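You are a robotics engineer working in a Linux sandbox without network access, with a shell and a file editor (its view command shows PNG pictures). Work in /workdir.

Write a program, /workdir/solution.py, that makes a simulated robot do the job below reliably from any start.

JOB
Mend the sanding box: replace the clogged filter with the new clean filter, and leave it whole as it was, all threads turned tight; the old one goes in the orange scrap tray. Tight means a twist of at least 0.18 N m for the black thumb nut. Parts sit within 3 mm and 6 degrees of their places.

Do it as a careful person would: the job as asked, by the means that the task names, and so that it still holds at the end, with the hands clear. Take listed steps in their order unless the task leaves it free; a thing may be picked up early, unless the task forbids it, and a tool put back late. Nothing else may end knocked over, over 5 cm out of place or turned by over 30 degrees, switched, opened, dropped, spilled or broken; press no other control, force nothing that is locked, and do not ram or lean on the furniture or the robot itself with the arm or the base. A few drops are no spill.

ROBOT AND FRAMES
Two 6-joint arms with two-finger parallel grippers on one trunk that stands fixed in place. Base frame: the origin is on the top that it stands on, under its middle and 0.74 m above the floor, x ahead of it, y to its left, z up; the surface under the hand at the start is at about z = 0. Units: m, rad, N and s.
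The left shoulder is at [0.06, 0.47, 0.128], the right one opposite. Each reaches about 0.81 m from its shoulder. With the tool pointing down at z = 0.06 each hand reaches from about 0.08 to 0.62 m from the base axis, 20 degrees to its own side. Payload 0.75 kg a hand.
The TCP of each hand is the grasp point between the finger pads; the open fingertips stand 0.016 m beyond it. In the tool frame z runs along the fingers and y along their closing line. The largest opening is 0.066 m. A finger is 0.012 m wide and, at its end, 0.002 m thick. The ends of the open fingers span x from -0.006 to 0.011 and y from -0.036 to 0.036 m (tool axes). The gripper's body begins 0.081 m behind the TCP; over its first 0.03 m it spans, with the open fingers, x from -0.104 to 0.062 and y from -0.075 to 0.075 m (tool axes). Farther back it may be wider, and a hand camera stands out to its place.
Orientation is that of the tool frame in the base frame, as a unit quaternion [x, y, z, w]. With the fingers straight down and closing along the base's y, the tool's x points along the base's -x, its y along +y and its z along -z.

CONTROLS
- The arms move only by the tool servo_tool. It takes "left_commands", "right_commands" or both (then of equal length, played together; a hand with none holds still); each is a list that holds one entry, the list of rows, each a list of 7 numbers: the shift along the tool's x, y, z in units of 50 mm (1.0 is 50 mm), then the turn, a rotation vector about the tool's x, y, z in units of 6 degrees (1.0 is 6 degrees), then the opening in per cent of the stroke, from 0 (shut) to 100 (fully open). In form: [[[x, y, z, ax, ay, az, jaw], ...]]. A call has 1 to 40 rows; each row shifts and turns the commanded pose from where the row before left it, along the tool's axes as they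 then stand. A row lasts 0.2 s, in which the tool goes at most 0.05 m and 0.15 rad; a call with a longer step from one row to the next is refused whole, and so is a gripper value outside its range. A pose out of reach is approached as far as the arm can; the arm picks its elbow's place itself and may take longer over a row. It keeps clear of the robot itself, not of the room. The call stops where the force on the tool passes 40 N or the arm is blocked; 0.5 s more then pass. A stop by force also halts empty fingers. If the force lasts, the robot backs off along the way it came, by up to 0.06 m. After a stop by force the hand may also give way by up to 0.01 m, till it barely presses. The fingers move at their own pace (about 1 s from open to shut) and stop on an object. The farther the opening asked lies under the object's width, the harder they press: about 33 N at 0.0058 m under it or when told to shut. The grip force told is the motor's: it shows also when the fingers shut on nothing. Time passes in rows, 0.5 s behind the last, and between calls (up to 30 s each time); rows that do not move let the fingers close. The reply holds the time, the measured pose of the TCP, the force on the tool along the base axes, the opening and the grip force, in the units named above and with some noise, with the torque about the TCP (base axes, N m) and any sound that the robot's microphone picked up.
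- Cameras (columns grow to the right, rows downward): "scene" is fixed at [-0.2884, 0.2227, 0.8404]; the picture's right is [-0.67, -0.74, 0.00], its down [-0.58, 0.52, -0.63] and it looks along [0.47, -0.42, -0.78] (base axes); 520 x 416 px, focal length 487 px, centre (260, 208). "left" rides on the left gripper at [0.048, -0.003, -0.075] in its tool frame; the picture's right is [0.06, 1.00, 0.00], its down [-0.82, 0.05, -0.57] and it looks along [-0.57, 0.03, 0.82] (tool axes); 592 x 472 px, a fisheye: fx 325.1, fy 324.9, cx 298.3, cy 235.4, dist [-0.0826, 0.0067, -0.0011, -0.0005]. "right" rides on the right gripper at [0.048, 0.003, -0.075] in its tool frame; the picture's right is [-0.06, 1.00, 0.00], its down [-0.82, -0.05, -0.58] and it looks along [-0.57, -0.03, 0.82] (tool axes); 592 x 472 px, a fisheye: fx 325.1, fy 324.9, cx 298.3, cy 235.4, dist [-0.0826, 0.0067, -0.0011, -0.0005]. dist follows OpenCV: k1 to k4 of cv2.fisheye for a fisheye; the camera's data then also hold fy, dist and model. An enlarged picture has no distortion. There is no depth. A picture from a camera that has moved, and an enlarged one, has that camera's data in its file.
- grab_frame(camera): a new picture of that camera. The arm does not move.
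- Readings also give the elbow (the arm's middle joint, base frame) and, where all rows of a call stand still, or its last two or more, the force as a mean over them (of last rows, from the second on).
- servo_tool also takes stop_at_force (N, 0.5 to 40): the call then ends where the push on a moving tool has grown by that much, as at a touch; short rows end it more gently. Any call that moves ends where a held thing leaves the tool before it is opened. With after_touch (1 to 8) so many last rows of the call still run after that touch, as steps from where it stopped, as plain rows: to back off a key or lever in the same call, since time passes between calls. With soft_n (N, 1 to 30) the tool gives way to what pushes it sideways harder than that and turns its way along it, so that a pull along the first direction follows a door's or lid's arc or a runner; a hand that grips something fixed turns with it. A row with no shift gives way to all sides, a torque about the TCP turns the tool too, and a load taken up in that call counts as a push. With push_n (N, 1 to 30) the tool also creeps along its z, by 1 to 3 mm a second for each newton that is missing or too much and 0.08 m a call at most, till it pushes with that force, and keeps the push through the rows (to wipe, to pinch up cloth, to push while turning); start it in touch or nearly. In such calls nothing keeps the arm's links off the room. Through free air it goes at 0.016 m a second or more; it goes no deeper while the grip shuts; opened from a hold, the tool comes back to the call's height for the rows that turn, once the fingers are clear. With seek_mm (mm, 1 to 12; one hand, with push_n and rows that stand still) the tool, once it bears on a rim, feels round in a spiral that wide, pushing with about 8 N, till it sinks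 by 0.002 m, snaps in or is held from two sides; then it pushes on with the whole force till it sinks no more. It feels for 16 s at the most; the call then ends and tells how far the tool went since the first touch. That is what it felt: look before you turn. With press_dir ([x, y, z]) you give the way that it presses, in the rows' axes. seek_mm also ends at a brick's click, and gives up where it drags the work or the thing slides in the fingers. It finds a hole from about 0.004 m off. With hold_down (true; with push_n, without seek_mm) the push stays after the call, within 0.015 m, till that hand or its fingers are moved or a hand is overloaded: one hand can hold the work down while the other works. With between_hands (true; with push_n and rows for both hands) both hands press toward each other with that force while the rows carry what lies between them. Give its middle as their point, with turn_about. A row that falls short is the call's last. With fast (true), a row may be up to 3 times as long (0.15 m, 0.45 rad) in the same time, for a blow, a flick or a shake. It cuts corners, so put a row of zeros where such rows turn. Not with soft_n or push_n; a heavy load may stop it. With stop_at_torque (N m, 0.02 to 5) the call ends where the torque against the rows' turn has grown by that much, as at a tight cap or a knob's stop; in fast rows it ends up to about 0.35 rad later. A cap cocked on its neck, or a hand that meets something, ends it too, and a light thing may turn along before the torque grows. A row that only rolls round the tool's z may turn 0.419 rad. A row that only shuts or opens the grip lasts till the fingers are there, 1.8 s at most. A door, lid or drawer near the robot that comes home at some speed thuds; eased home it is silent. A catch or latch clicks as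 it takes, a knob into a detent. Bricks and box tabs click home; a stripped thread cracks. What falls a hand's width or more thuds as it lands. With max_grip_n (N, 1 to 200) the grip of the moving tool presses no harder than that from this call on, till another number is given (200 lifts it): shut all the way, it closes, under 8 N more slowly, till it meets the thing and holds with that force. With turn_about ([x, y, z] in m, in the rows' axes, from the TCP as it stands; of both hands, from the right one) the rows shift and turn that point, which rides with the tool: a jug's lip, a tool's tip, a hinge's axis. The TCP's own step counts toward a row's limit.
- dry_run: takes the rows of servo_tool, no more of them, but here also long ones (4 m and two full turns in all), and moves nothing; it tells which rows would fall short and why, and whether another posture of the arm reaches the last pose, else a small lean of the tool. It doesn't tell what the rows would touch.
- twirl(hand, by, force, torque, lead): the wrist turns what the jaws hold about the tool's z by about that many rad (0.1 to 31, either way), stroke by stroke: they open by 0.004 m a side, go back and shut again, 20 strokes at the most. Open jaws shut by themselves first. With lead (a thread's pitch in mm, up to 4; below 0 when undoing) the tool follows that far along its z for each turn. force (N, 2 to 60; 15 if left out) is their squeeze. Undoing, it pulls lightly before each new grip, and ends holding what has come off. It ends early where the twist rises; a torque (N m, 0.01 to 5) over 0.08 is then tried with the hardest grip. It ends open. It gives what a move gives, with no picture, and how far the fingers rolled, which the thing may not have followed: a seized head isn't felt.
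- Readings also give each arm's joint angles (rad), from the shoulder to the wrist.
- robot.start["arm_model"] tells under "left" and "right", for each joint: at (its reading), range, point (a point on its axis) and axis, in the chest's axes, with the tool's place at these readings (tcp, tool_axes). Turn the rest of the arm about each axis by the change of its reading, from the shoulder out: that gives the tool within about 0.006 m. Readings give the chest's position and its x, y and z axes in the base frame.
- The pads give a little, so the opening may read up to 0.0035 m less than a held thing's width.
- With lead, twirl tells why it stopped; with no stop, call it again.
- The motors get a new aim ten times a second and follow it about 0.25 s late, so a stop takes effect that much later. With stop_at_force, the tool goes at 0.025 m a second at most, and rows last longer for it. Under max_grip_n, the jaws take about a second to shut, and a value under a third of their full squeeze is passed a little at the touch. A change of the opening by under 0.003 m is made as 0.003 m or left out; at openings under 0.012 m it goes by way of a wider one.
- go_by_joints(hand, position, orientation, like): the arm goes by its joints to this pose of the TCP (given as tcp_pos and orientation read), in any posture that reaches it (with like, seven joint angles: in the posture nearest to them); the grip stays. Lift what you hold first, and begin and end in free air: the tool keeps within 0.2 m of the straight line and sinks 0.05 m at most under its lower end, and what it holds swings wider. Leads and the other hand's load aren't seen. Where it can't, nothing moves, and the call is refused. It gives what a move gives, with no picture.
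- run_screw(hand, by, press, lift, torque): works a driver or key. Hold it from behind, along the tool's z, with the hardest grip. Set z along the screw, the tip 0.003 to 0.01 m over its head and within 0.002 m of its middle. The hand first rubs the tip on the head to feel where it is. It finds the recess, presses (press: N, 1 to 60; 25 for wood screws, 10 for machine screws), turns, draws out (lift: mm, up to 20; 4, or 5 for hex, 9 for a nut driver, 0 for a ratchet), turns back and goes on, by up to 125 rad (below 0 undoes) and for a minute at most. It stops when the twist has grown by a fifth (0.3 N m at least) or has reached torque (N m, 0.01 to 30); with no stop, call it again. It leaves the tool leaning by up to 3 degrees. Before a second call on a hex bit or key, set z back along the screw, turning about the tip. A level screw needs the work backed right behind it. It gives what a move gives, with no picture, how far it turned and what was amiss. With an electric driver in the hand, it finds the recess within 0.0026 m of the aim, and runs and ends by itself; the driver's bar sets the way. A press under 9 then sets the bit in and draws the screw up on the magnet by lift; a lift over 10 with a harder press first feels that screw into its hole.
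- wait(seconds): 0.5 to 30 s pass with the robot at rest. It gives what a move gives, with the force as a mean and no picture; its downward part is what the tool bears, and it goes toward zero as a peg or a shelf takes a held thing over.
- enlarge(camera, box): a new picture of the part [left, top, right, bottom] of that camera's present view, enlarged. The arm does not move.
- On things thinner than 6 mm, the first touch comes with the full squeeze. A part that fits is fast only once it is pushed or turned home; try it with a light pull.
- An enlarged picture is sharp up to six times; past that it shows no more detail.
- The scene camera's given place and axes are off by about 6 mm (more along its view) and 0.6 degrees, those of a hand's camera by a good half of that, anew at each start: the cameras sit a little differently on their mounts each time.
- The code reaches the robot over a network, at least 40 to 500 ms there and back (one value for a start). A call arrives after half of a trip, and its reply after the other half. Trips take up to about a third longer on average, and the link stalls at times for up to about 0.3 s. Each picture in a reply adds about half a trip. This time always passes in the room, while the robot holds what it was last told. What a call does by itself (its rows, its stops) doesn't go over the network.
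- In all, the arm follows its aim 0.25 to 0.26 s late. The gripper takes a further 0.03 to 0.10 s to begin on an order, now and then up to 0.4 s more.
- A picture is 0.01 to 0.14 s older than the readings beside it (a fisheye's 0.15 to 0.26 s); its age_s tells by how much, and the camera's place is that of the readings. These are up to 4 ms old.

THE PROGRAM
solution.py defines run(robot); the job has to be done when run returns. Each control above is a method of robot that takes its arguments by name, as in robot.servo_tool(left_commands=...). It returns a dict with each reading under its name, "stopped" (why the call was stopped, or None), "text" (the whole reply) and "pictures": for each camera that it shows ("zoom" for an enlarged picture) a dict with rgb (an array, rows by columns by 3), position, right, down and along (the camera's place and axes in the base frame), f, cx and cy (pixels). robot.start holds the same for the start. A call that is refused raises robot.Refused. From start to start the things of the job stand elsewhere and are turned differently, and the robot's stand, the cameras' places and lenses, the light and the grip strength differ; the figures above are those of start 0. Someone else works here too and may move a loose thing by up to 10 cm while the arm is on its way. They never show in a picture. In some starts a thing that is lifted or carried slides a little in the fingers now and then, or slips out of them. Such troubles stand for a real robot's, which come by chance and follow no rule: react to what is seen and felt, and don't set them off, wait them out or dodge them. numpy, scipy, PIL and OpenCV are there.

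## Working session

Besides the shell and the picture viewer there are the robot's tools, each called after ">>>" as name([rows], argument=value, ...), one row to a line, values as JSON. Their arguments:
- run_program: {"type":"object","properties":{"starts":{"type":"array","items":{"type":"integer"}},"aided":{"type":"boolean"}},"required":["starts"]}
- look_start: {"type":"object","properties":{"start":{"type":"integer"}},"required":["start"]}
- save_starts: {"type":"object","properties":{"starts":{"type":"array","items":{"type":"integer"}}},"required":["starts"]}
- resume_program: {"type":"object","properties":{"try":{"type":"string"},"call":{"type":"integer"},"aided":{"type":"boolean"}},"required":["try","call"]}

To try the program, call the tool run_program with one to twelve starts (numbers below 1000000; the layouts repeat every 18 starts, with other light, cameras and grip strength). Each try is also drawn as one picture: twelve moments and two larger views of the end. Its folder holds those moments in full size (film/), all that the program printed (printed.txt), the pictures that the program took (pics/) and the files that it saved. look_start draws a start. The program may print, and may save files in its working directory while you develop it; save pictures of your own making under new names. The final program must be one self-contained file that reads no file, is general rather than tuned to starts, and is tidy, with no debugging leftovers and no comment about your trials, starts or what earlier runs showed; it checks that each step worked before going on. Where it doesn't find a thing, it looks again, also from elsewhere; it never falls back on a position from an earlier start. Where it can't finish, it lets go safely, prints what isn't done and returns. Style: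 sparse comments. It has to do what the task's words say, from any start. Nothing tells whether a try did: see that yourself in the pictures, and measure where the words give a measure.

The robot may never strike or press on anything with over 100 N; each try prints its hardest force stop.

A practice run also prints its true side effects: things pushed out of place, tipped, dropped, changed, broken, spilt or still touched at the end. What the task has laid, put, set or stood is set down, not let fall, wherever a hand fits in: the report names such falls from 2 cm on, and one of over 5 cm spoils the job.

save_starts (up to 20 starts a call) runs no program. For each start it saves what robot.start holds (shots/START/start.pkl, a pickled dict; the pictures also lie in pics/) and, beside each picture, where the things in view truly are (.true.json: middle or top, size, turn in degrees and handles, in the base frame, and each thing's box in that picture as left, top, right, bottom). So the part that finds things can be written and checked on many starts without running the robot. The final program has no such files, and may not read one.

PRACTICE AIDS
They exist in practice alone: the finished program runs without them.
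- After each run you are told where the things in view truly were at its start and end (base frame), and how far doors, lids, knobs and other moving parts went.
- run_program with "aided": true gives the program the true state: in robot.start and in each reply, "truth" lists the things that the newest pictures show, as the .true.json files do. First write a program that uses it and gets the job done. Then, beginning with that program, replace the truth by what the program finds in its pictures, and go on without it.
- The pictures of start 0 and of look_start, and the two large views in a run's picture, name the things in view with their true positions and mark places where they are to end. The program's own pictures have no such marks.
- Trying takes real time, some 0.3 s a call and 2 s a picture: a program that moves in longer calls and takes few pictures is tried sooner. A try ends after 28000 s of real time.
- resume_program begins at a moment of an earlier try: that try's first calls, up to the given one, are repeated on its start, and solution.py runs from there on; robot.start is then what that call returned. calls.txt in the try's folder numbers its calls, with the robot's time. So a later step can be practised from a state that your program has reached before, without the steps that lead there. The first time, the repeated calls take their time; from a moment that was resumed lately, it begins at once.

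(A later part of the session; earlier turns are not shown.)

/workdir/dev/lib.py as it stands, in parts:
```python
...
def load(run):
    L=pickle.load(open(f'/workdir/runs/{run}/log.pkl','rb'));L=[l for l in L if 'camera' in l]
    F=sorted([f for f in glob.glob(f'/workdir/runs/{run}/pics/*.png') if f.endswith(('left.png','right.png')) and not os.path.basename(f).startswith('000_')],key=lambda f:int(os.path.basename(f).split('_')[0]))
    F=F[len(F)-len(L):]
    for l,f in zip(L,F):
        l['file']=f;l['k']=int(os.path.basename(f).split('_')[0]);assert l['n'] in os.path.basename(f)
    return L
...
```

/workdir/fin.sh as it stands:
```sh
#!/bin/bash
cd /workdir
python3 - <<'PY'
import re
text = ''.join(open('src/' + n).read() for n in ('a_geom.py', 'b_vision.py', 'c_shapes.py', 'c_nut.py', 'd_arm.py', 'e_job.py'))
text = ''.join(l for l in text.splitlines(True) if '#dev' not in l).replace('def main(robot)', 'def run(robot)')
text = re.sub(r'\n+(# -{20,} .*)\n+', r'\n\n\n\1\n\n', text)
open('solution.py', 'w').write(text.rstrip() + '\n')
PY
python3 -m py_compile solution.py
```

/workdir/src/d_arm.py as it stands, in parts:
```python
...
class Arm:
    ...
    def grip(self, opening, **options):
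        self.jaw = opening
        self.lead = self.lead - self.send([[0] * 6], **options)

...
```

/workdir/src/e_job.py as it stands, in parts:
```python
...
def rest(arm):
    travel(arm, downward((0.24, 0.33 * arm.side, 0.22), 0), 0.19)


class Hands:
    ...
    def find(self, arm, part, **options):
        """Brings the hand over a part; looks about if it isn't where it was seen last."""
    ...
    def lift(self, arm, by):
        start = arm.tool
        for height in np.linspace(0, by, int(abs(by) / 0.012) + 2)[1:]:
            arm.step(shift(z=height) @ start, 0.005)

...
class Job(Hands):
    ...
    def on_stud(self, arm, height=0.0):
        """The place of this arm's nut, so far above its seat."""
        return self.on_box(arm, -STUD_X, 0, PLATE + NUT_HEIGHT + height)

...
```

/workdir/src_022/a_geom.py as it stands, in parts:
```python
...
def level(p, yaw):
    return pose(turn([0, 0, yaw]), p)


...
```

View /workdir/runs/031_start1005/film.png

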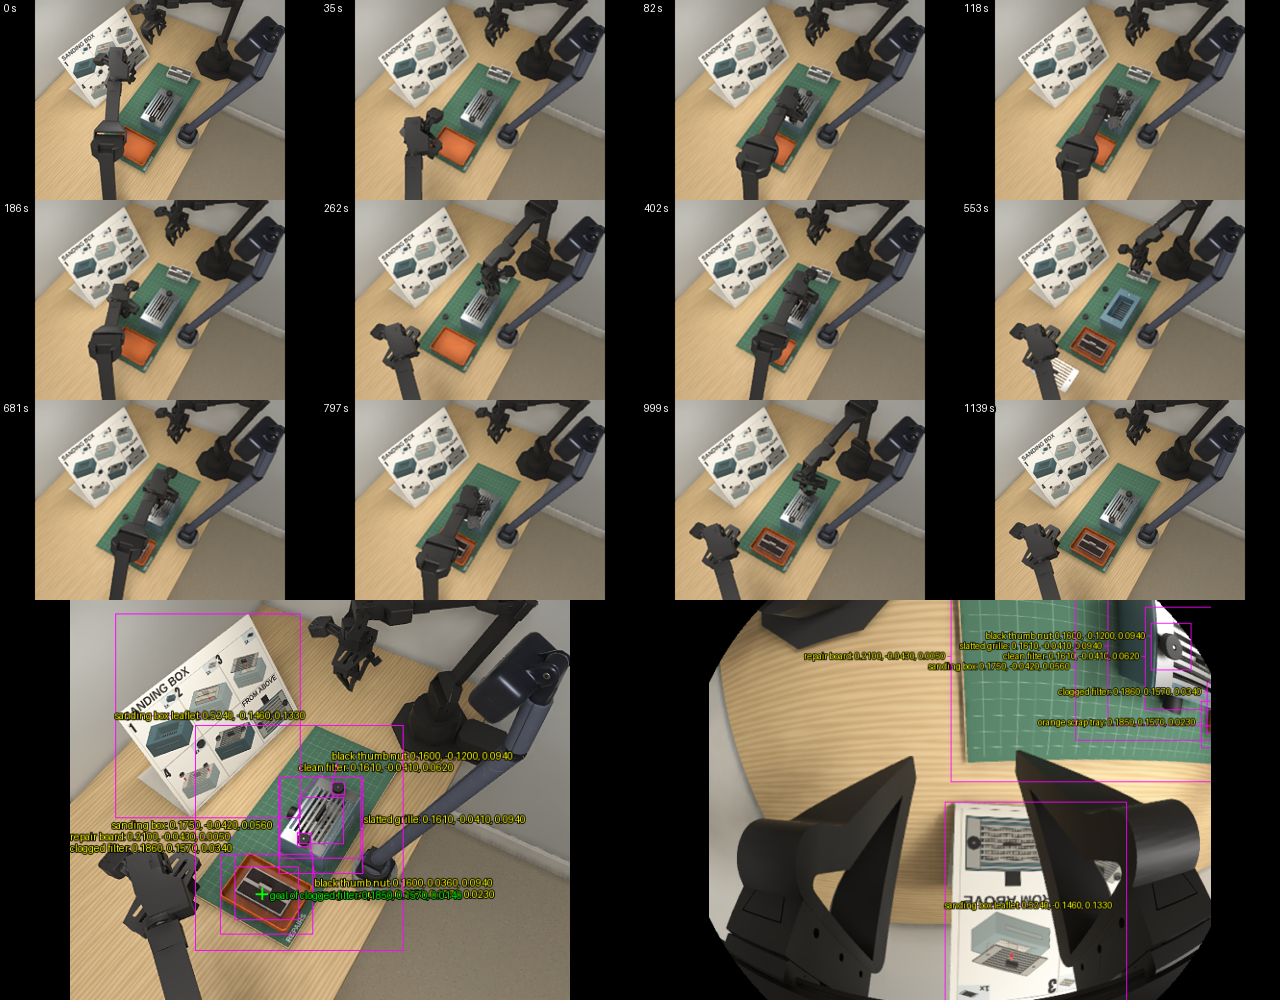

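```bash
cd /workdir && cat > src/y_resume.py <<'E'

_steps = Job.steps
def steps(self):
    def setup(arm):
        self.find(arm, self.box)
        self.nuts[self.left].place = self.on_stud(self.left)
        nut = self.nuts[self.right]
        nut.loose, nut.place = True, level((0.308, -0.136, 0.024), np.pi / 2)
    return [s for s in _steps(self) if 'finding the scrap' in s[0]] + [('setup', self.right, setup)] + _steps(self)[-1:]
Job.steps = steps
_work = Job.work
def work(self, steps):
    self.right.grip(0.045); self.lift(self.right, 0.04); rest(self.right)
    _work(self, steps)
Job.work = work
_init = Job.__init__
def init(self, robot):
    import pickle
    if 'arm_model' not in robot.start:
        robot.start['arm_model'] = pickle.load(open('/workdir/shots/11/start.pkl', 'rb'))['arm_model']
    _init(self, robot)
Job.__init__ = init
E
./mk.sh src/e_job.py src/y_resume.py
```

```text
(no output)
```

>>> resume_program(try="031_start731", call=610, aided=true)

```text
start 731: the program ran to its end; ended at 1687 s after 448 calls; force stops 0; side effects: none; picture: runs/032_start731/film.png
truly, at the start (base frame, m): clean filter middle [0.126, -0.231, 0.03], turned 24.0 degrees; slatted grille middle [0.16, -0.045, 0.095], turned -90.0 degrees; black thumb nut middle [0.16, 0.033, 0.094], turned -90.0 degrees; black thumb nut middle [0.16, -0.123, 0.094], turned -90.0 degrees; clogged filter middle [0.16, -0.045, 0.062], turned -90.0 degrees; scrap tray top [0.185, 0.155, 0.014], turned -90.0 degrees; sanding box middle [0.175, -0.045, 0.056], turned -90.0 degrees; sanding box leaflet middle [0.496, -0.017, 0.133], turned -92.0 degrees; repair board middle [0.21, -0.045, 0.005], turned -90.0 degrees; orange scrap tray middle [0.185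, 0.155, 0.023], turned -90.0 degrees
truly, at the end (base frame, m): clean filter middle [0.161, -0.046, 0.062], turned 90.0 degrees; slatted grille middle [0.161, -0.047, 0.094], turned -90.0 degrees; black thumb nut middle [0.161, 0.032, 0.094], turned -156.0 degrees; black thumb nut middle [0.16, -0.124, 0.094], turned -118.0 degrees; clogged filter middle [0.187, 0.155, 0.034], turned 1.0 degrees; scrap tray top [0.185, 0.154, 0.014], turned -90.0 degrees; orange scrap tray middle [0.185, 0.154, 0.023], turned -90.0 degrees; sanding box middle [0.175, -0.046, 0.056], turned -90.0 degrees; repair board middle [0.21, -0.046, 0.005], turned -90.0 degrees; folded blue t-shirt middle [0.31, 0.653, 0.031], turned -89.0 degrees; folded blue t-shirt middle [0.313, 0.657, 0.01], turned -91.0 degrees; sanding box leaflet middle [0.496, -0.017, 0.133], turned -92.0 degrees
The right nut is tight: the wrist reads 0.35 N m.
The sanding box is mended.
```

```bash
cd /workdir && grep -E "feels|flipped|stance|lowered|seated|MISHAP|grips|=====" runs/032_start731/notes.txt | cut -c1-210; tail -3 solution.py
```

```text
18 969 ===== finding the scrap tray
24 984 ===== setup
27 988 ===== fitting and tightening the right nut
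34 998 stance [88.98  0.  ] axis [ 0. -0.  1.] [([0.16, 0.032, 0.094], -156.0, 0), ([0.214, -0.174, 0.018], 15.0, 180)]
43 1011 r grips right nut 26.2 [ 0.87  1.4   1.38 -0.5   0.07  0.  ]
48 1018 r feels right nut 0.4 74 [ 1.64  0.14 -0.4  -0.52 -1.82  0.01]
48 1018 flipped 0.56
68 1044 r lowered right nut [ 0.77  1.37 -4.47  0.56 -0.34  0.11] aim -6.5 [ 1.3  2.4 11.2] [([0.16, 0.032, 0.094], -156.0, 0), ([0.307, -0.134, 0.018], 16.0, 178)]
81 1064 stance [88.96  0.  ] axis [ 0.   -0.01 -1.  ] [([0.16, 0.032, 0.094], -156.0, 0), ([0.307, -0.134, 0.018], 16.0, 180)]
96 1091 r grips right nut 26.2 [   0.11   -3.66   27.04 -126.81 -126.6     3.64]
118 1122 r lowered right nut [-0.01 -2.19 -0.52 -0.27  0.06 -0.22] aim -3.5 [0.7 0.1 8.4] [([0.16, 0.032, 0.094], -156.0, 0), ([0.298, -0.022, 0.019], 18.0, 175)]
132 1148 stance [356.7   0. ] axis [-0.01  0.01 -1.  ] [([0.16, 0.032, 0.094], -156.0, 0), ([0.298, -0.022, 0.018], 17.0, 180)]
147 1179 l grips right nut 26.2 [  -2.03   -0.48   28.57 -178.73    5.26    0.89]
171 1217 l lowered right nut [-0.35 -0.39 -1.51 -0.19  0.12  0.08] aim -3.5 [-1.8 -0.3  5.8] [([0.16, 0.032, 0.094], -156.0, 0), ([0.528, 0.493, 0.014], -65.0, 145)]
181 1231 stance [-90.  35.] axis [-0.02  0.   -1.  ] []
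194 1257 l grips right nut 26.2 [   1.13   11.28   21.53  106.9  -106.01   29.49]
221 1294 l lowered right nut [ 0.86 -0.48 -6.96 -0.47 -0.15  0.27] aim -11.0 [-2.5  1.8  6.7] [([0.16, 0.032, 0.094], -156.0, 0), ([0.535, 0.5, 0.015], -29.0, 101)]
230 1306 stance [89.05  0.  ] axis [-0.02 -1.   -0.01] [([0.16, 0.032, 0.094], -156.0, 0), ([0.532, 0.502, 0.014], 2.0, 90)]
240 1330 l grips right nut 26.7 [  10.78   -1.03   17.18 -127.7    -1.87  125.69]
268 1373 l lowered right nut [ 0.53 -0.82 -2.87 -0.01 -0.26  0.22] aim -8.0 [-0.8 -3.3  8.1] [([0.16, 0.032, 0.094], -156.0, 0), ([0.529, 0.491, 0.013], -102.0, 56)]
278 1387 stance [356.7   0. ] axis [ 0.01 -0.02  1.  ] [([0.16, 0.032, 0.094], -156.0, 0), ([0.531, 0.481, 0.008], -106.0, 0)]
289 1409 l grips right nut 26.0 [ 2.29 -0.13  0.1   0.1   0.11 -0.  ]
294 1415 l feels right nut 0.76 73 [ 2.88 -0.06  1.14  0.16  1.79  0.  ]
294 1415 flipped 0.36
299 1429 l feels right nut 0.71 73 [ 2.75 -0.05  1.35  0.18  2.02  0.  ]
299 1429 flipped 0.36
315 1452 l lowered right nut [ 1.16 -1.45 -1.67 -0.39 -0.14 -0.12] aim -3.5 [ 1.7 -3.9  8.1] [([0.16, 0.032, 0.094], -156.0, 0), ([0.306, -0.022, 0.018], 167.0, 1)]
330 1478 stance [358.92   0.  ] axis [-0.  0.  1.] [([0.16, 0.032, 0.094], -156.0, 0), ([0.305, -0.022, 0.018], 167.0, 0)]
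341 1495 r grips right nut 26.2 [-1.09  1.64 -1.31 -0.42 -0.35 -0.  ]
346 1501 r feels right nut 0.72 74 [-0.57 -0.13 -2.09 -0.45  0.58 -0.  ]
346 1501 flipped 0.37
350 1508 r feels right nut 0.82 74 [-0.42 -0.13 -2.36 -0.61  0.46 -0.  ]
350 1508 flipped 0.4
362 1521 r lowered right nut [-0.82  0.62 -0.44  0.25  0.32  0.2 ] aim -1.5 [ 0.1  1.2 10.2] [([0.16, 0.031, 0.094], -156.0, 0), ([0.16, -0.125, 0.1], -103.0, 0)]
363 1522 seated [-0.89  0.68 -0.55  0.33  0.4   0.2 ] [-0.4 -1.   7.1] [([0.16, 0.031, 0.094], -156.0, 0), ([0.16, -0.125, 0.1], -103.0, 0)]
        import traceback; note('CRASH', traceback.format_exc()); print('CRASH', repr(e))
    finally:
        pickle.dump(LOG, open('log.pkl', 'wb')); pickle.dump(JL, open('joints.pkl', 'wb'))
```

```bash
cd /workdir && ./mk.sh src/e_job.py && python3 dev/mock.py | tail -1 && ./fin.sh && awk 'length>120{print FILENAME": "FNR}' solution.py; grep -nE "note\(|DEV|truth|open\(|pickle|#dev|trace\(|keep\(|seen\(" solution.py; python3 -m pyflakes solution.py 2>&1 | head; wc -l solution.py; rm -rf src_023; cp -r src src_023; cp solution.py final_033.py; grep -n "#" solution.py | cut -c1-150
```

```text
Not done: fitting and tightening the left nut, fitting and tightening the right nut.
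python3.13: No module named pyflakes
1479 solution.py
30:# ---------------------------------------------------------------- poses
109:# ---------------------------------------------------------------- pictures and edge fitting
338:# ---------------------------------------------------------------- the parts, in mm
341:POCKET = 21.5 * MM  # from the top of the box down to the frame of a seated filter
346:PITCH, THREAD = 1 * MM, 6 * MM  # of a stud, and the length over which a nut engages it
419:                  block(-13, 13, -86, -58, -53, -27)])  # the grille's tab and, on one side or the other, the hose port
429:# ---------------------------------------------------------------- a nut that may have fallen over
431:NUT_STEPS = ((13.6, -10, 0), (6.9, -15, -10))  # radius and extent along the axis of the disc and of the hub
432:DISC = shift(z=-5 * MM)  # the middle of the disc
518:# ---------------------------------------------------------------- an arm and its camera
521:FRICTION = np.array([1.5, 17, 6.5, 2.5, 2.5, 2.0]) * 1e-3  # rad by which each joint trails its command
522:PRESSING = 12.5  # N that friction alone doesn't give
542:        self.error = np.zeros(6)  # from the tool as it is read to the tool as it truly stands
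543:        self.lead = np.zeros(6)  # of the joints' commands over their readings
545:        self.load = self.held = None  # the part in the fingers and its pose in the tool's frame
720:# ---------------------------------------------------------------- finding and handling parts
722:CARRY = 0.16  # height of the TCP at which a part in the hand clears the box
723:LOW = 0.025  # nearer than this to a part, the fingers have no room to move far sideways
724:TAB = (3.8 * MM, 0, 22 * MM)  # where the TCP stands when the pads hold a tab by its middle
725:SWING = 2.7  # how far the wrist rolls either way
726:CONTACT = 5.5  # N of upward force that friction alone doesn't give
727:FLOORS = np.array([5, 88, 42, 60]) * MM  # table or mat, top of the box, bottom of the pocket, filter
728:ELBOW_ROOM = 0.23  # a raised hand any nearer to the shoulder swings the elbow far out behind
729:LEANING = 14 * DEG  # a part that is tilted more is first laid flat
730:LEAFLET = 0.42, 0.36  # it stands beyond this x and to the right of this y, and shows pictures of the parts
731:CLEARING = np.array([0.37, 0.54])  # from the box to where the left hand has room to lean over
732:MIDWAY = np.array([0.305, -0.02])  # both hands reach here
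737:WIDE_NUDGES = np.array([(0, y, 0) for y in (-15, -12, -9, 9, 12, 15)]) * MM  # one slat looks much like the next
738:ROLLS = np.array([-8, -4, 4, 8]) * DEG  # by which the wrist may stand off its reading
746:        self.height = height  # of its origin over its foot
747:        self.width = width  # opening at which the fingers hold it
749:        self.spots = list(spots)  # where it may be parked: x and y from the box, and the height of the floor
755:        self.loose, self.raised = False, 0.0  # of a nut: off its stud, or so far above its seat
756:        self.upset = False  # of a nut: not known to be upright
946:                    self.sight(arm, part)  # from this low it may be hard to make out; the grip will tell
1108:# ---------------------------------------------------------------- the job
1110:TWIST = 0.36  # N m read at the wrist: the 0.18 asked for, the joint's friction and a margin
1344:                if stopped:  # jammed above its seat
```

>>> run_program(starts=[2010,2011,2012,2013,2014,2015,2016,2017,2018,2019,2020,2021])

```text
start 2010: the program ran to its end; ended at 1053 s after 752 calls; force stops 0; side effects: none; picture: runs/033_start2010/film.png
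truly, at the start (base frame, m): clean filter middle [0.081, -0.206, 0.03], turned 166.0 degrees; slatted grille middle [0.16, -0.045, 0.095], turned -90.0 degrees; black thumb nut middle [0.16, 0.033, 0.094], turned -90.0 degrees; black thumb nut middle [0.16, -0.123, 0.094], turned -90.0 degrees; clogged filter middle [0.16, -0.045, 0.062], turned -90.0 degrees; scrap tray top [0.185, 0.155, 0.014], turned -90.0 degrees; sanding box middle [0.175, -0.045, 0.056], turned -90.0 degrees; orange scrap tray middle [0.185, 0.155, 0.023], turned -90.0 degrees; repair board middle [0.21, -0.045, 0.005], turned -90.0 degrees; sanding box leaflet middle [0.499, -0.078, 0.133], turned -97.0 degrees
truly, at the end (base frame, m): clean filter middle [0.161, -0.045, 0.062], turned 90.0 degrees; slatted grille middle [0.162, -0.046, 0.094], turned -90.0 degrees; black thumb nut middle [0.161, 0.033, 0.094], turned -161.0 degrees; black thumb nut middle [0.161, -0.123, 0.094], turned -175.0 degrees; clogged filter middle [0.184, 0.155, 0.034], turned 0.0 degrees; scrap tray top [0.186, 0.155, 0.014], turned -90.0 degrees; orange scrap tray middle [0.186, 0.155, 0.023], turned -90.0 degrees; sanding box middle [0.176, -0.045, 0.056], turned -90.0 degrees; repair board middle [0.211, -0.045, 0.005], turned -90.0 degrees; folded blue t-shirt middle [0.31, 0.653, 0.031], turned -89.0 degrees; sanding box leaflet middle [0.499, -0.078, 0.133], turned -97.0 degrees; folded blue t-shirt middle [0.313, 0.657, 0.01], turned -91.0 degrees
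The left nut is tight: the wrist reads 0.38 N m.
The right nut is tight: the wrist reads 0.31 N m.
The sanding box is mended.

start 2011: the program ran to its end; ended at 1200 s after 781 calls; force stops 0; side effects: none; picture: runs/033_start2011/film.png
truly, at the start (base frame, m): clean filter middle [0.077, -0.198, 0.029], turned -26.0 degrees; slatted grille middle [0.16, 0.005, 0.095], turned -90.0 degrees; black thumb nut middle [0.16, 0.083, 0.094], turned -90.0 degrees; black thumb nut middle [0.16, -0.073, 0.094], turned -90.0 degrees; clogged filter middle [0.16, 0.005, 0.062], turned -90.0 degrees; scrap tray top [0.185, 0.205, 0.014], turned -90.0 degrees; sanding box leaflet middle [0.502, -0.101, 0.133], turned -79.0 degrees; orange scrap tray middle [0.185, 0.205, 0.023], turned -90.0 degrees; sanding box middle [0.175, 0.005, 0.056], turned -90.0 degrees; repair board middle [0.21, 0.005, 0.005], turned -90.0 degrees
truly, at the end (base frame, m): clean filter middle [0.162, 0.006, 0.062], turned -90.0 degrees; slatted grille middle [0.162, 0.005, 0.094], turned -90.0 degrees; black thumb nut middle [0.161, 0.083, 0.094], turned -155.0 degrees; black thumb nut middle [0.161, -0.073, 0.094], turned -153.0 degrees; clogged filter middle [0.183, 0.206, 0.034], turned -1.0 degrees; scrap tray top [0.186, 0.205, 0.014], turned -90.0 degrees; orange scrap tray middle [0.186, 0.205, 0.023], turned -90.0 degrees; sanding box leaflet middle [0.502, -0.101, 0.133], turned -79.0 degrees; sanding box middle [0.176, 0.005, 0.056], turned -90.0 degrees; repair board middle [0.211, 0.005, 0.005], turned -90.0 degrees; folded blue t-shirt middle [0.31, 0.703, 0.031], turned -89.0 degrees; folded blue t-shirt middle [0.313, 0.707, 0.01], turned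 -91.0 degrees
Trying again: the left nut slipped out of the fingers.
Trying again: the grille slipped out of the fingers.
The left nut is tight: the wrist reads 0.39 N m.
The right nut is tight: the wrist reads 0.30 N m.
The sanding box is mended.

start 2012: the program ran to its end; ended at 1117 s after 762 calls; force stops 0; side effects: none; picture: runs/033_start2012/film.png
truly, at the start (base frame, m): clean filter middle [0.199, -0.305, 0.03], turned -78.0 degrees; slatted grille middle [0.16, -0.045, 0.095], turned -90.0 degrees; black thumb nut middle [0.16, 0.033, 0.094], turned -90.0 degrees; black thumb nut middle [0.16, -0.123, 0.094], turned -90.0 degrees; clogged filter middle [0.16, -0.045, 0.062], turned -90.0 degrees; scrap tray top [0.185, 0.155, 0.014], turned -90.0 degrees; sanding box middle [0.175, -0.045, 0.056], turned -90.0 degrees; repair board middle [0.21, -0.045, 0.005], turned -90.0 degrees; sanding box leaflet middle [0.512, -0.023, 0.133], turned -83.0 degrees; orange scrap tray middle [0.185, 0.155, 0.023], turned -90.0 degrees
truly, at the end (base frame, m): clean filter middle [0.16, -0.045, 0.062], turned -90.0 degrees; slatted grille middle [0.161, -0.046, 0.094], turned -90.0 degrees; black thumb nut middle [0.161, 0.032, 0.094], turned 96.0 degrees; black thumb nut middle [0.16, -0.124, 0.094], turned -158.0 degrees; clogged filter middle [0.186, 0.153, 0.034], turned 0.0 degrees; scrap tray top [0.186, 0.155, 0.014], turned -90.0 degrees; orange scrap tray middle [0.186, 0.155, 0.023], turned -90.0 degrees; sanding box middle [0.175, -0.046, 0.056], turned -90.0 degrees; repair board middle [0.211, -0.045, 0.005], turned -90.0 degrees; sanding box leaflet middle [0.512, -0.023, 0.133], turned -83.0 degrees
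Trying again: the fingers missed the left nut.
The left nut is tight: the wrist reads 0.30 N m.
The right nut is tight: the wrist reads 0.38 N m.
The sanding box is mended.

start 2013: the program ran to its end; ended at 1205 s after 740 calls; force stops 0; side effects: none; picture: runs/033_start2013/film.png
truly, at the start (base frame, m): clean filter middle [0.196, -0.301, 0.03], turned -175.0 degrees; slatted grille middle [0.16, -0.045, 0.095], turned -90.0 degrees; black thumb nut middle [0.16, 0.033, 0.094], turned -90.0 degrees; black thumb nut middle [0.16, -0.123, 0.094], turned -90.0 degrees; clogged filter middle [0.16, -0.045, 0.062], turned -90.0 degrees; scrap tray top [0.185, 0.155, 0.014], turned -90.0 degrees; sanding box middle [0.175, -0.045, 0.056], turned -90.0 degrees; repair board middle [0.21, -0.045, 0.005], turned -90.0 degrees; sanding box leaflet middle [0.525, -0.145, 0.133], turned -98.0 degrees; orange scrap tray middle [0.185, 0.155, 0.023], turned -90.0 degrees
truly, at the end (base frame, m): clean filter middle [0.161, -0.046, 0.062], turned -90.0 degrees; slatted grille middle [0.162, -0.047, 0.094], turned -90.0 degrees; black thumb nut middle [0.161, 0.032, 0.094], turned -161.0 degrees; black thumb nut middle [0.161, -0.124, 0.094], turned -157.0 degrees; clogged filter middle [0.186, 0.154, 0.034], turned 0.0 degrees; scrap tray top [0.185, 0.154, 0.014], turned -90.0 degrees; orange scrap tray middle [0.185, 0.154, 0.023], turned -90.0 degrees; sanding box middle [0.176, -0.046, 0.056], turned -90.0 degrees; repair board middle [0.211, -0.045, 0.005], turned -90.0 degrees; sanding box leaflet middle [0.525, -0.145, 0.133], turned -98.0 degrees; folded blue t-shirt middle [0.31, 0.653, 0.031], turned -89.0 degrees;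 folded blue t-shirt middle [0.313, 0.657, 0.01], turned -91.0 degrees
The left nut is tight: the wrist reads 0.38 N m.
The right nut is tight: the wrist reads 0.37 N m.
The sanding box is mended.

start 2014: the program ran to its end; ended at 1055 s after 754 calls; force stops 0; side effects: none; picture: runs/033_start2014/film.png
truly, at the start (base frame, m): clean filter middle [0.167, -0.268, 0.03], turned -44.0 degrees; slatted grille middle [0.16, -0.045, 0.095], turned -90.0 degrees; black thumb nut middle [0.16, 0.033, 0.094], turned -90.0 degrees; black thumb nut middle [0.16, -0.123, 0.094], turned -90.0 degrees; clogged filter middle [0.16, -0.045, 0.062], turned -90.0 degrees; scrap tray top [0.185, 0.155, 0.014], turned -90.0 degrees; sanding box middle [0.175, -0.045, 0.056], turned -90.0 degrees; sanding box leaflet middle [0.474, -0.085, 0.133], turned -92.0 degrees; repair board middle [0.21, -0.045, 0.005], turned -90.0 degrees; orange scrap tray middle [0.185, 0.155, 0.023], turned -90.0 degrees
truly, at the end (base frame, m): clean filter middle [0.161, -0.046, 0.062], turned -90.0 degrees; slatted grille middle [0.16, -0.046, 0.094], turned -90.0 degrees; black thumb nut middle [0.161, 0.032, 0.094], turned -173.0 degrees; black thumb nut middle [0.16, -0.124, 0.094], turned -155.0 degrees; clogged filter middle [0.184, 0.153, 0.034], turned 0.0 degrees; scrap tray top [0.185, 0.154, 0.014], turned -90.0 degrees; orange scrap tray middle [0.185, 0.154, 0.023], turned -90.0 degrees; sanding box middle [0.176, -0.046, 0.056], turned -90.0 degrees; repair board middle [0.211, -0.046, 0.005], turned -90.0 degrees; sanding box leaflet middle [0.474, -0.085, 0.133], turned -92.0 degrees; folded blue t-shirt middle [0.31, 0.653, 0.031], turned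 -89.0 degrees; folded blue t-shirt middle [0.313, 0.657, 0.01], turned -91.0 degrees
The left nut is tight: the wrist reads 0.36 N m.
The right nut is tight: the wrist reads 0.40 N m.
The sanding box is mended.

start 2015: the program ran to its end; ended at 1033 s after 728 calls; force stops 0; side effects: none; picture: runs/033_start2015/film.png
truly, at the start (base frame, m): clean filter middle [0.106, -0.297, 0.03], turned 138.0 degrees; slatted grille middle [0.16, -0.045, 0.095], turned -90.0 degrees; black thumb nut middle [0.16, 0.033, 0.094], turned -90.0 degrees; black thumb nut middle [0.16, -0.123, 0.094], turned -90.0 degrees; clogged filter middle [0.16, -0.045, 0.062], turned -90.0 degrees; scrap tray top [0.185, 0.155, 0.014], turned -90.0 degrees; sanding box leaflet middle [0.513, 0.043, 0.133], turned -81.0 degrees; sanding box middle [0.175, -0.045, 0.056], turned -90.0 degrees; repair board middle [0.21, -0.045, 0.005], turned -90.0 degrees; orange scrap tray middle [0.185, 0.155, 0.023], turned -90.0 degrees
truly, at the end (base frame, m): clean filter middle [0.161, -0.043, 0.062], turned 90.0 degrees; slatted grille middle [0.161, -0.043, 0.094], turned -90.0 degrees; black thumb nut middle [0.161, 0.034, 0.094], turned -165.0 degrees; black thumb nut middle [0.16, -0.122, 0.094], turned -154.0 degrees; clogged filter middle [0.184, 0.154, 0.034], turned 0.0 degrees; scrap tray top [0.185, 0.156, 0.014], turned -90.0 degrees; orange scrap tray middle [0.185, 0.156, 0.023], turned -90.0 degrees; sanding box middle [0.175, -0.044, 0.056], turned -90.0 degrees; repair board middle [0.21, -0.044, 0.005], turned -90.0 degrees; folded blue t-shirt middle [0.31, 0.653, 0.031], turned -89.0 degrees; folded blue t-shirt middle [0.313, 0.657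, 0.01], turned -91.0 degrees; sanding box leaflet middle [0.513, 0.043, 0.133], turned -81.0 degrees
The left nut is tight: the wrist reads 0.38 N m.
The right nut is tight: the wrist reads 0.39 N m.
The sanding box is mended.

start 2016: the program ran to its end; ended at 1025 s after 737 calls; force stops 0; side effects: none; picture: runs/033_start2016/film.png
truly, at the start (base frame, m): clean filter middle [0.106, -0.282, 0.03], turned -99.0 degrees; slatted grille middle [0.16, -0.045, 0.095], turned -90.0 degrees; black thumb nut middle [0.16, 0.033, 0.094], turned -90.0 degrees; black thumb nut middle [0.16, -0.123, 0.094], turned -90.0 degrees; clogged filter middle [0.16, -0.045, 0.062], turned -90.0 degrees; scrap tray top [0.185, 0.155, 0.014], turned -90.0 degrees; sanding box middle [0.175, -0.045, 0.056], turned -90.0 degrees; repair board middle [0.21, -0.045, 0.005], turned -90.0 degrees; orange scrap tray middle [0.185, 0.155, 0.023], turned -90.0 degrees; sanding box leaflet middle [0.532, -0.03, 0.133], turned -78.0 degrees
truly, at the end (base frame, m): clean filter middle [0.161, -0.046, 0.062], turned -90.0 degrees; slatted grille middle [0.161, -0.046, 0.094], turned -90.0 degrees; black thumb nut middle [0.161, 0.033, 0.094], turned -154.0 degrees; black thumb nut middle [0.161, -0.123, 0.094], turned -173.0 degrees; clogged filter middle [0.185, 0.152, 0.034], turned 1.0 degrees; scrap tray top [0.185, 0.155, 0.014], turned -90.0 degrees; orange scrap tray middle [0.185, 0.155, 0.023], turned -90.0 degrees; sanding box middle [0.176, -0.045, 0.056], turned -90.0 degrees; repair board middle [0.211, -0.045, 0.005], turned -90.0 degrees; sanding box leaflet middle [0.532, -0.03, 0.133], turned -78.0 degrees
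The left nut is tight: the wrist reads 0.35 N m.
The right nut is tight: the wrist reads 0.32 N m.
The sanding box is mended.

start 2017: the program ran to its end; ended at 1109 s after 808 calls; force stops 0; side effects: none; picture: runs/033_start2017/film.png
truly, at the start (base frame, m): clean filter middle [0.163, -0.249, 0.03], turned 36.0 degrees; slatted grille middle [0.16, 0.005, 0.095], turned -90.0 degrees; black thumb nut middle [0.16, 0.083, 0.094], turned -90.0 degrees; black thumb nut middle [0.16, -0.073, 0.094], turned -90.0 degrees; clogged filter middle [0.16, 0.005, 0.062], turned -90.0 degrees; scrap tray top [0.185, 0.205, 0.014], turned -90.0 degrees; sanding box leaflet middle [0.482, 0.065, 0.133], turned -92.0 degrees; orange scrap tray middle [0.185, 0.205, 0.023], turned -90.0 degrees; sanding box middle [0.175, 0.005, 0.056], turned -90.0 degrees; repair board middle [0.21, 0.005, 0.005], turned -90.0 degrees
truly, at the end (base frame, m): clean filter middle [0.161, 0.005, 0.062], turned 90.0 degrees; slatted grille middle [0.162, 0.004, 0.094], turned -90.0 degrees; black thumb nut middle [0.161, 0.083, 0.094], turned -160.0 degrees; black thumb nut middle [0.161, -0.073, 0.094], turned -169.0 degrees; clogged filter middle [0.186, 0.204, 0.034], turned 0.0 degrees; scrap tray top [0.186, 0.205, 0.014], turned -90.0 degrees; orange scrap tray middle [0.186, 0.205, 0.023], turned -90.0 degrees; sanding box middle [0.176, 0.005, 0.056], turned -90.0 degrees; sanding box leaflet middle [0.482, 0.065, 0.133], turned -92.0 degrees; repair board middle [0.211, 0.005, 0.005], turned -90.0 degrees; folded blue t-shirt middle [0.31, 0.703, 0.031], turned -89.0 degrees; folded blue t-shirt middle [0.313, 0.707, 0.01], turned -91.0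 degrees
Trying again: the fingers missed the left nut.
The left nut is tight: the wrist reads 0.38 N m.
The right nut is tight: the wrist reads 0.37 N m.
The sanding box is mended.

start 2018: the program ran to its end; ended at 1208 s after 710 calls; force stops 0; side effects: none; picture: runs/033_start2018/film.png
truly, at the start (base frame, m): clean filter middle [0.095, -0.295, 0.03], turned -145.0 degrees; slatted grille middle [0.16, -0.045, 0.095], turned -90.0 degrees; black thumb nut middle [0.16, 0.033, 0.094], turned -90.0 degrees; black thumb nut middle [0.16, -0.123, 0.094], turned -90.0 degrees; clogged filter middle [0.16, -0.045, 0.062], turned -90.0 degrees; scrap tray top [0.185, 0.155, 0.014], turned -90.0 degrees; sanding box middle [0.175, -0.045, 0.056], turned -90.0 degrees; repair board middle [0.21, -0.045, 0.005], turned -90.0 degrees; orange scrap tray middle [0.185, 0.155, 0.023], turned -90.0 degrees; sanding box leaflet middle [0.52, -0.134, 0.133], turned -102.0 degrees
truly, at the end (base frame, m): clean filter middle [0.16, -0.043, 0.062], turned -90.0 degrees; slatted grille middle [0.161, -0.042, 0.094], turned -90.0 degrees; black thumb nut middle [0.16, 0.035, 0.094], turned -156.0 degrees; black thumb nut middle [0.16, -0.121, 0.094], turned -174.0 degrees; clogged filter middle [0.184, 0.158, 0.034], turned -1.0 degrees; scrap tray top [0.185, 0.156, 0.014], turned -90.0 degrees; orange scrap tray middle [0.185, 0.156, 0.023], turned -90.0 degrees; sanding box middle [0.175, -0.043, 0.056], turned -90.0 degrees; sanding box leaflet middle [0.52, -0.134, 0.133], turned -102.0 degrees; repair board middle [0.21, -0.044, 0.005], turned -90.0 degrees; folded blue t-shirt middle [0.31, 0.653, 0.031], turned -89.0 degrees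; folded blue t-shirt middle [0.313, 0.657, 0.01], turned -91.0 degrees
The left nut is tight: the wrist reads 0.39 N m.
The right nut is tight: the wrist reads 0.33 N m.
The sanding box is mended.

start 2019: the program ran to its end; ended at 1304 s after 768 calls; force stops 0; side effects: none; picture: runs/033_start2019/film.png
truly, at the start (base frame, m): clean filter middle [0.081, -0.223, 0.03], turned 176.0 degrees; slatted grille middle [0.16, -0.045, 0.095], turned -90.0 degrees; black thumb nut middle [0.16, 0.033, 0.094], turned -90.0 degrees; black thumb nut middle [0.16, -0.123, 0.094], turned -90.0 degrees; clogged filter middle [0.16, -0.045, 0.062], turned -90.0 degrees; scrap tray top [0.185, 0.155, 0.014], turned -90.0 degrees; sanding box middle [0.175, -0.045, 0.056], turned -90.0 degrees; repair board middle [0.21, -0.045, 0.005], turned -90.0 degrees; sanding box leaflet middle [0.509, 0.057, 0.133], turned -91.0 degrees; orange scrap tray middle [0.185, 0.155, 0.023], turned -90.0 degrees
truly, at the end (base frame, m): clean filter middle [0.158, -0.042, 0.062], turned 88.0 degrees; slatted grille middle [0.159, -0.042, 0.094], turned -92.0 degrees; black thumb nut middle [0.161, 0.036, 0.094], turned -156.0 degrees; black thumb nut middle [0.155, -0.12, 0.094], turned -157.0 degrees; clogged filter middle [0.186, 0.155, 0.034], turned 0.0 degrees; scrap tray top [0.185, 0.155, 0.014], turned -90.0 degrees; orange scrap tray middle [0.185, 0.155, 0.023], turned -90.0 degrees; sanding box middle [0.173, -0.042, 0.056], turned -92.0 degrees; repair board middle [0.21, -0.045, 0.005], turned -90.0 degrees; folded blue t-shirt middle [0.31, 0.653, 0.031], turned -89.0 degrees; folded blue t-shirt middle [0.313, 0.657, 0.01], turned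 -91.0 degrees; sanding box leaflet middle [0.509, 0.057, 0.133], turned -91.0 degrees
Trying again: the stud is not between the left fingers.
The left nut is tight: the wrist reads 0.37 N m.
The right nut is tight: the wrist reads 0.35 N m.
The sanding box is mended.

start 2020: the program ran to its end; ended at 1347 s after 780 calls; force stops 0; side effects: none; picture: runs/033_start2020/film.png
truly, at the start (base frame, m): clean filter middle [0.124, -0.289, 0.03], turned -55.0 degrees; slatted grille middle [0.16, -0.045, 0.095], turned -90.0 degrees; black thumb nut middle [0.16, 0.033, 0.094], turned -90.0 degrees; black thumb nut middle [0.16, -0.123, 0.094], turned -90.0 degrees; clogged filter middle [0.16, -0.045, 0.062], turned -90.0 degrees; scrap tray top [0.185, 0.155, 0.014], turned -90.0 degrees; folded blue t-shirt middle [0.31, 0.653, 0.031], turned -89.0 degrees; sanding box leaflet middle [0.498, -0.077, 0.133], turned -88.0 degrees; folded blue t-shirt middle [0.313, 0.657, 0.01], turned -91.0 degrees; sanding box middle [0.175, -0.045, 0.056], turned -90.0 degrees; repair board middle [0.21, -0.045, 0.005], turned -90.0 degrees; orange scrap tray middle [0.185, 0.155, 0.023], turned -90.0 degrees
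truly, at the end (base frame, m): clean filter middle [0.16, -0.043, 0.062], turned -90.0 degrees; slatted grille middle [0.161, -0.042, 0.094], turned -90.0 degrees; black thumb nut middle [0.16, 0.035, 0.094], turned -176.0 degrees; black thumb nut middle [0.161, -0.121, 0.094], turned -163.0 degrees; clogged filter middle [0.186, 0.158, 0.034], turned -1.0 degrees; scrap tray top [0.185, 0.156, 0.014], turned -90.0 degrees; orange scrap tray middle [0.185, 0.156, 0.023], turned -90.0 degrees; sanding box middle [0.175, -0.043, 0.056], turned -90.0 degrees; repair board middle [0.21, -0.044, 0.005], turned -90.0 degrees; folded blue t-shirt middle [0.31, 0.653, 0.031], turned -89.0 degrees; sanding box leaflet middle [0.498, -0.077, 0.133], turned -88.0 degrees; folded blue t-shirt middle [0.313, 0.657, 0.01], turned -91.0 degrees
The left nut is tight: the wrist reads 0.37 N m.
The right nut is tight: the wrist reads 0.39 N m.
The sanding box is mended.

start 2021: the program ran to its end; ended at 1422 s after 1014 calls; force stops 0; side effects: none; picture: runs/033_start2021/film.png
truly, at the start (base frame, m): clean filter middle [0.165, -0.328, 0.029], turned -48.0 degrees; slatted grille middle [0.16, -0.045, 0.095], turned -90.0 degrees; black thumb nut middle [0.16, 0.033, 0.094], turned -90.0 degrees; black thumb nut middle [0.16, -0.123, 0.094], turned -90.0 degrees; clogged filter middle [0.16, -0.045, 0.062], turned -90.0 degrees; scrap tray top [0.185, 0.155, 0.014], turned -90.0 degrees; sanding box leaflet middle [0.514, -0.126, 0.133], turned -80.0 degrees; sanding box middle [0.175, -0.045, 0.056], turned -90.0 degrees; repair board middle [0.21, -0.045, 0.005], turned -90.0 degrees; orange scrap tray middle [0.185, 0.155, 0.023],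 turned -90.0 degrees
truly, at the end (base frame, m): clean filter middle [0.16, -0.045, 0.062], turned -90.0 degrees; slatted grille middle [0.16, -0.044, 0.094], turned -90.0 degrees; black thumb nut middle [0.16, 0.033, 0.094], turned -153.0 degrees; black thumb nut middle [0.16, -0.123, 0.094], turned -179.0 degrees; clogged filter middle [0.182, 0.156, 0.034], turned -1.0 degrees; scrap tray top [0.185, 0.155, 0.014], turned -90.0 degrees; orange scrap tray middle [0.185, 0.155, 0.023], turned -90.0 degrees; sanding box middle [0.175, -0.045, 0.056], turned -90.0 degrees; sanding box leaflet middle [0.514, -0.126, 0.133], turned -80.0 degrees; repair board middle [0.21, -0.045, 0.005], turned -90.0 degrees
The left nut is tight: the wrist reads 0.34 N m.
Trying again: lost sight of the right nut.
The right nut is tight: the wrist reads 0.39 N m.
The sanding box is mended.
```

```bash
cd /workdir && cmp solution.py final_033.py && echo same && cat dev/mock.py && ls runs/033_start2019/film && ls runs/033_start2019/pics | grep png | tr '\n' ' ' && awk '{d=$2-p; p=$2; if (d>5) printf "%s:%s(%.0fs) ", $1,$4,d}' runs/033_start2019/calls.txt
```

```text
same
# kinematic stand-in that only exercises the code paths
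import os,pickle,json,sys,numpy as np,cv2
os.makedirs('/tmp/mock',exist_ok=True);os.chdir('/tmp/mock');os.system('rm -f *.txt')
G={};exec(open('/workdir/solution.py').read(),G);globals().update({k:v for k,v in G.items() if not k.startswith('__')})
S=pickle.load(open(f'/workdir/shots/{sys.argv[1] if len(sys.argv)>1 else 1}/start.pkl','rb'))
class Bot:
    class Refused(Exception):pass
    def __init__(s):
        s.start=S;s.r={k:v for k,v in S.items() if k!='pictures'};s.K={n:Arm(s,n) for n in ('left','right')};s.r['text']='';s.r['stopped']=None;s.turn={'left':0,'right':0}
    def servo_tool(s,**k):
        s.r['stopped']=None
        for n,a in s.K.items():
            if n+'_commands' not in k:continue
            rows=k[n+'_commands'][0];assert 1<=len(rows)<=40
            T=a.read;q=a.q
            for r in rows:
                r=np.array(r);assert norm(r[:3])<=1.0001 and (norm(r[3:6])*6*DEG<=.15 or (not r[:5].any() and abs(r[5])*6*DEG<=.419)),r
                T=T@pose(turn(r[3:6]*6*DEG),r[:3]*.05);q=a.solve(T,q)
                if r[6]==0 and not r[:2].any(): s.turn[n]+=r[5]*6*DEG
            if not (np.all(q>a.limits[:,0]-.02) and np.all(q<a.limits[:,1]+.02)): print('LIMIT',n,q,T[:3,3])
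            s.r[n+'_tcp_pos']=T[:3,3];s.r[n+'_orientation']=Rotation.from_matrix(T[:3,:3]).as_quat();s.r[n+'_joint angles']=np.insert(q,2,0)
            s.r[n+'_opening']=r[6]*.00066 if r[6]>0 else (s.r[n+'_opening'] if s.r[n+'_opening']<.027 and s.was[n]==0 else .0265 if s.r[n+'_opening']>.03 else .006)
            s.r[n+'_wrist_force']=[0,0,9*(T[2,3]<FLOOR[0])];s.was[n]=r[6];s.r[n+'_moment']=[0,0,.4]
            if 'stop_at_torque' in k and s.turn[n]>-12:s.r['stopped']='torque';s.r[n+'_moment']=[0,0,.3]
            a.take(s.r);s.r['clock']+=len(rows)*.2+.7
        return dict(s.r)
    was={'left':1,'right':1}
    def twirl(s,**k):return dict(s.r)
    def wait(s,**k):return dict(s.r)
    def grab_frame(s,camera):
        p=dict(S['pictures'][camera])
        if camera!='scene':
            C=s.K[camera].read@s.K[camera].given_mount;p.update(position=C[:3,3],right=C[:3,0],down=C[:3,1],along=C[:3,2])
        return dict(pictures={camera:p})
fit0,cand0=G['fit'],G['candidates']
def fit(view,shape,prior,*a,**k):
    if view.dist is None:return fit0(view,shape,prior,*a,**k)
    fit0(view,shape,prior,*a,**k);return Fit(prior,.9,200)
def cand(view,shape,planes,*a,**k):
    c=cand0(view,shape,planes,*a,**k);return c if view.dist is None else [planes[len(planes)//2]]
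or0=G['is_orange'];G['is_orange']=lambda *a:(or0(*a),True)[1]
G['FRICTION']*=0;G['fit']=fit;G['candidates']=cand
low0=Hands.lower;FLOOR=[-1]
def low(s,arm,place,*a,**k):
    FLOOR[0]=(place@inv(arm.held))[2,3];r=low0(s,arm,place,*a,**k);FLOOR[0]=-1;return r
Hands.lower=low
G['run'](Bot())
os.system('grep -A30 CRASH notes.txt; grep -e MISHAP -e ===== notes.txt; tail -1 notes.txt')
00_0s.png
01_48s.png
02_87s.png
03_143s.png
04_203s.png
05_316s.png
06_439s.png
07_637s.png
08_746s.png
09_937s.png
10_1096s.png
11_1304s.png
000_left.png 000_right.png 000_scene.png 004_left.png 011_right.png 016_scene.png 020_right.png 023_right.png 028_left.png 031_left.png 033_left.png 037_left.png 041_left.png 046_left.png 055_left.png 065_left.png 074_left.png 081_left.png 087_left.png 093_left.png 101_left.png 111_left.png 112_left.png 121_left.png 128_left.png 157_left.png 164_right.png 167_right.png 170_right.png 175_right.png 182_right.png 189_right.png 195_right.png 203_right.png 210_right.png 226_right.png 235_right.png 244_right.png 245_right.png 252_right.png 258_right.png 278_right.png 284_left.png 286_left.png 290_left.png 293_left.png 297_left.png 305_left.png 328_left.png 333_left.png 335_left.png 338_left.png 341_left.png 349_left.png 352_left.png 361_left.png 385_left.png 386_left.png 392_right.png 395_right.png 397_right.png 400_right.png 403_right.png 405_right.png 407_right.png 416_right.png 460_right.png 466_right.png 467_right.png 474_left.png 477_left.png 480_left.png 483_left.png 486_left.png 488_left.png 492_left.png 500_left.png 525_left.png 531_left.png 533_left.png 536_left.png 539_left.png 546_left.png 549_left.png 555_left.png 558_left.png 562_left.png 579_left.png 580_left.png 583_left.png 595_left.png 605_left.png 611_left.png 619_left.png 626_left.png 638_left.png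 649_left.png 656_left.png 659_left.png 661_left.png 664_left.png 669_left.png 670_left.png 673_left.png 683_left.png 684_left.png 688_left.png 703_right.png 707_right.png 710_right.png 712_right.png 714_right.png 720_right.png 724_right.png 727_right.png 741_right.png 742_right.png 745_right.png 752_right.png 762_right.png 769_right.png 775_right.png 785_right.png 792_right.png 799_right.png 809_right.png 810_right.png 813_right.png 17:servo_tool(5s) 20:servo_tool(5s) 262:servo_tool(5s) 449:servo_tool(5s) 520:servo_tool(11s) 539:servo_tool(9s) 548:servo_tool(9s) 554:servo_tool(9s) 562:servo_tool(9s) 568:servo_tool(9s) 580:servo_tool(9s) 590:servo_tool(9s) 599:servo_tool(6s) 677:servo_tool(10s) 691:servo_tool(9s) 700:servo_tool(9s) 707:servo_tool(9s) 713:servo_tool(9s) 722:servo_tool(10s) 729:servo_tool(9s) 736:servo_tool(9s) 
```

View /workdir/runs/033_start2019/film.png

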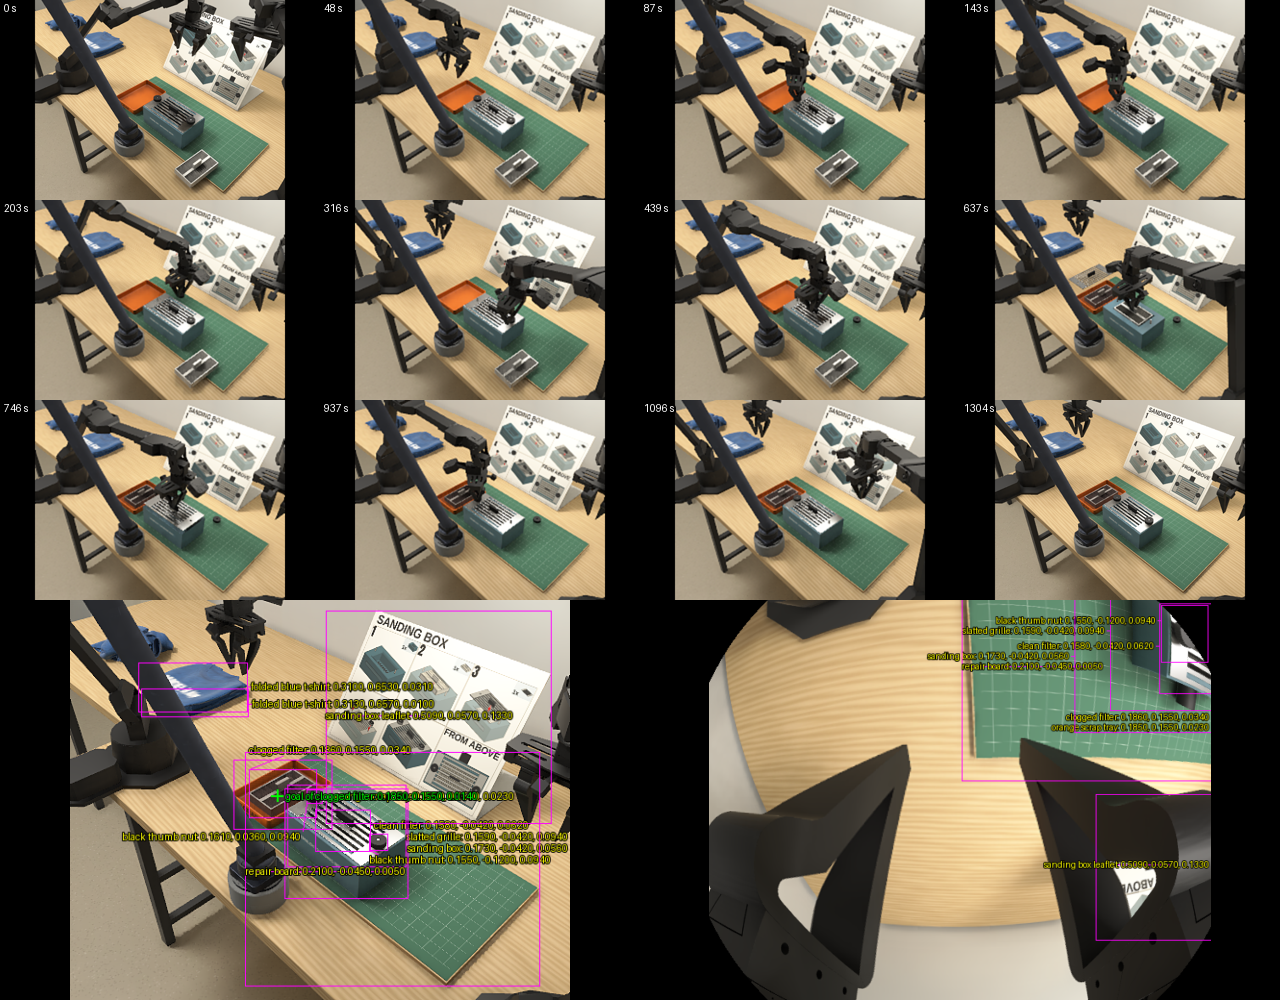

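```bash
cd /workdir && sed -i 's/fit0(view,shape,prior,\*a,\*\*k);return Fit(prior,.9,200)/fit0(view,shape,prior,*a,**k);return Fit(prior,.4 if (view.camera@prior)[2,2]<-.5 and len(shape.blocks)==0 and a[0][5]==.002 else .9,200)/' dev/mock.py && ./mk.sh src/e_job.py && python3 dev/mock.py | tail -2; cp final_033.py solution.py; python3 mont.py 4 330 runs/033_start2019/pics/{579,583,605,626,638,649,656,659,661,669,673,684}_left.png
```

```text
The right nut is tight: the wrist reads 0.40 N m.
The sanding box is mended.
```

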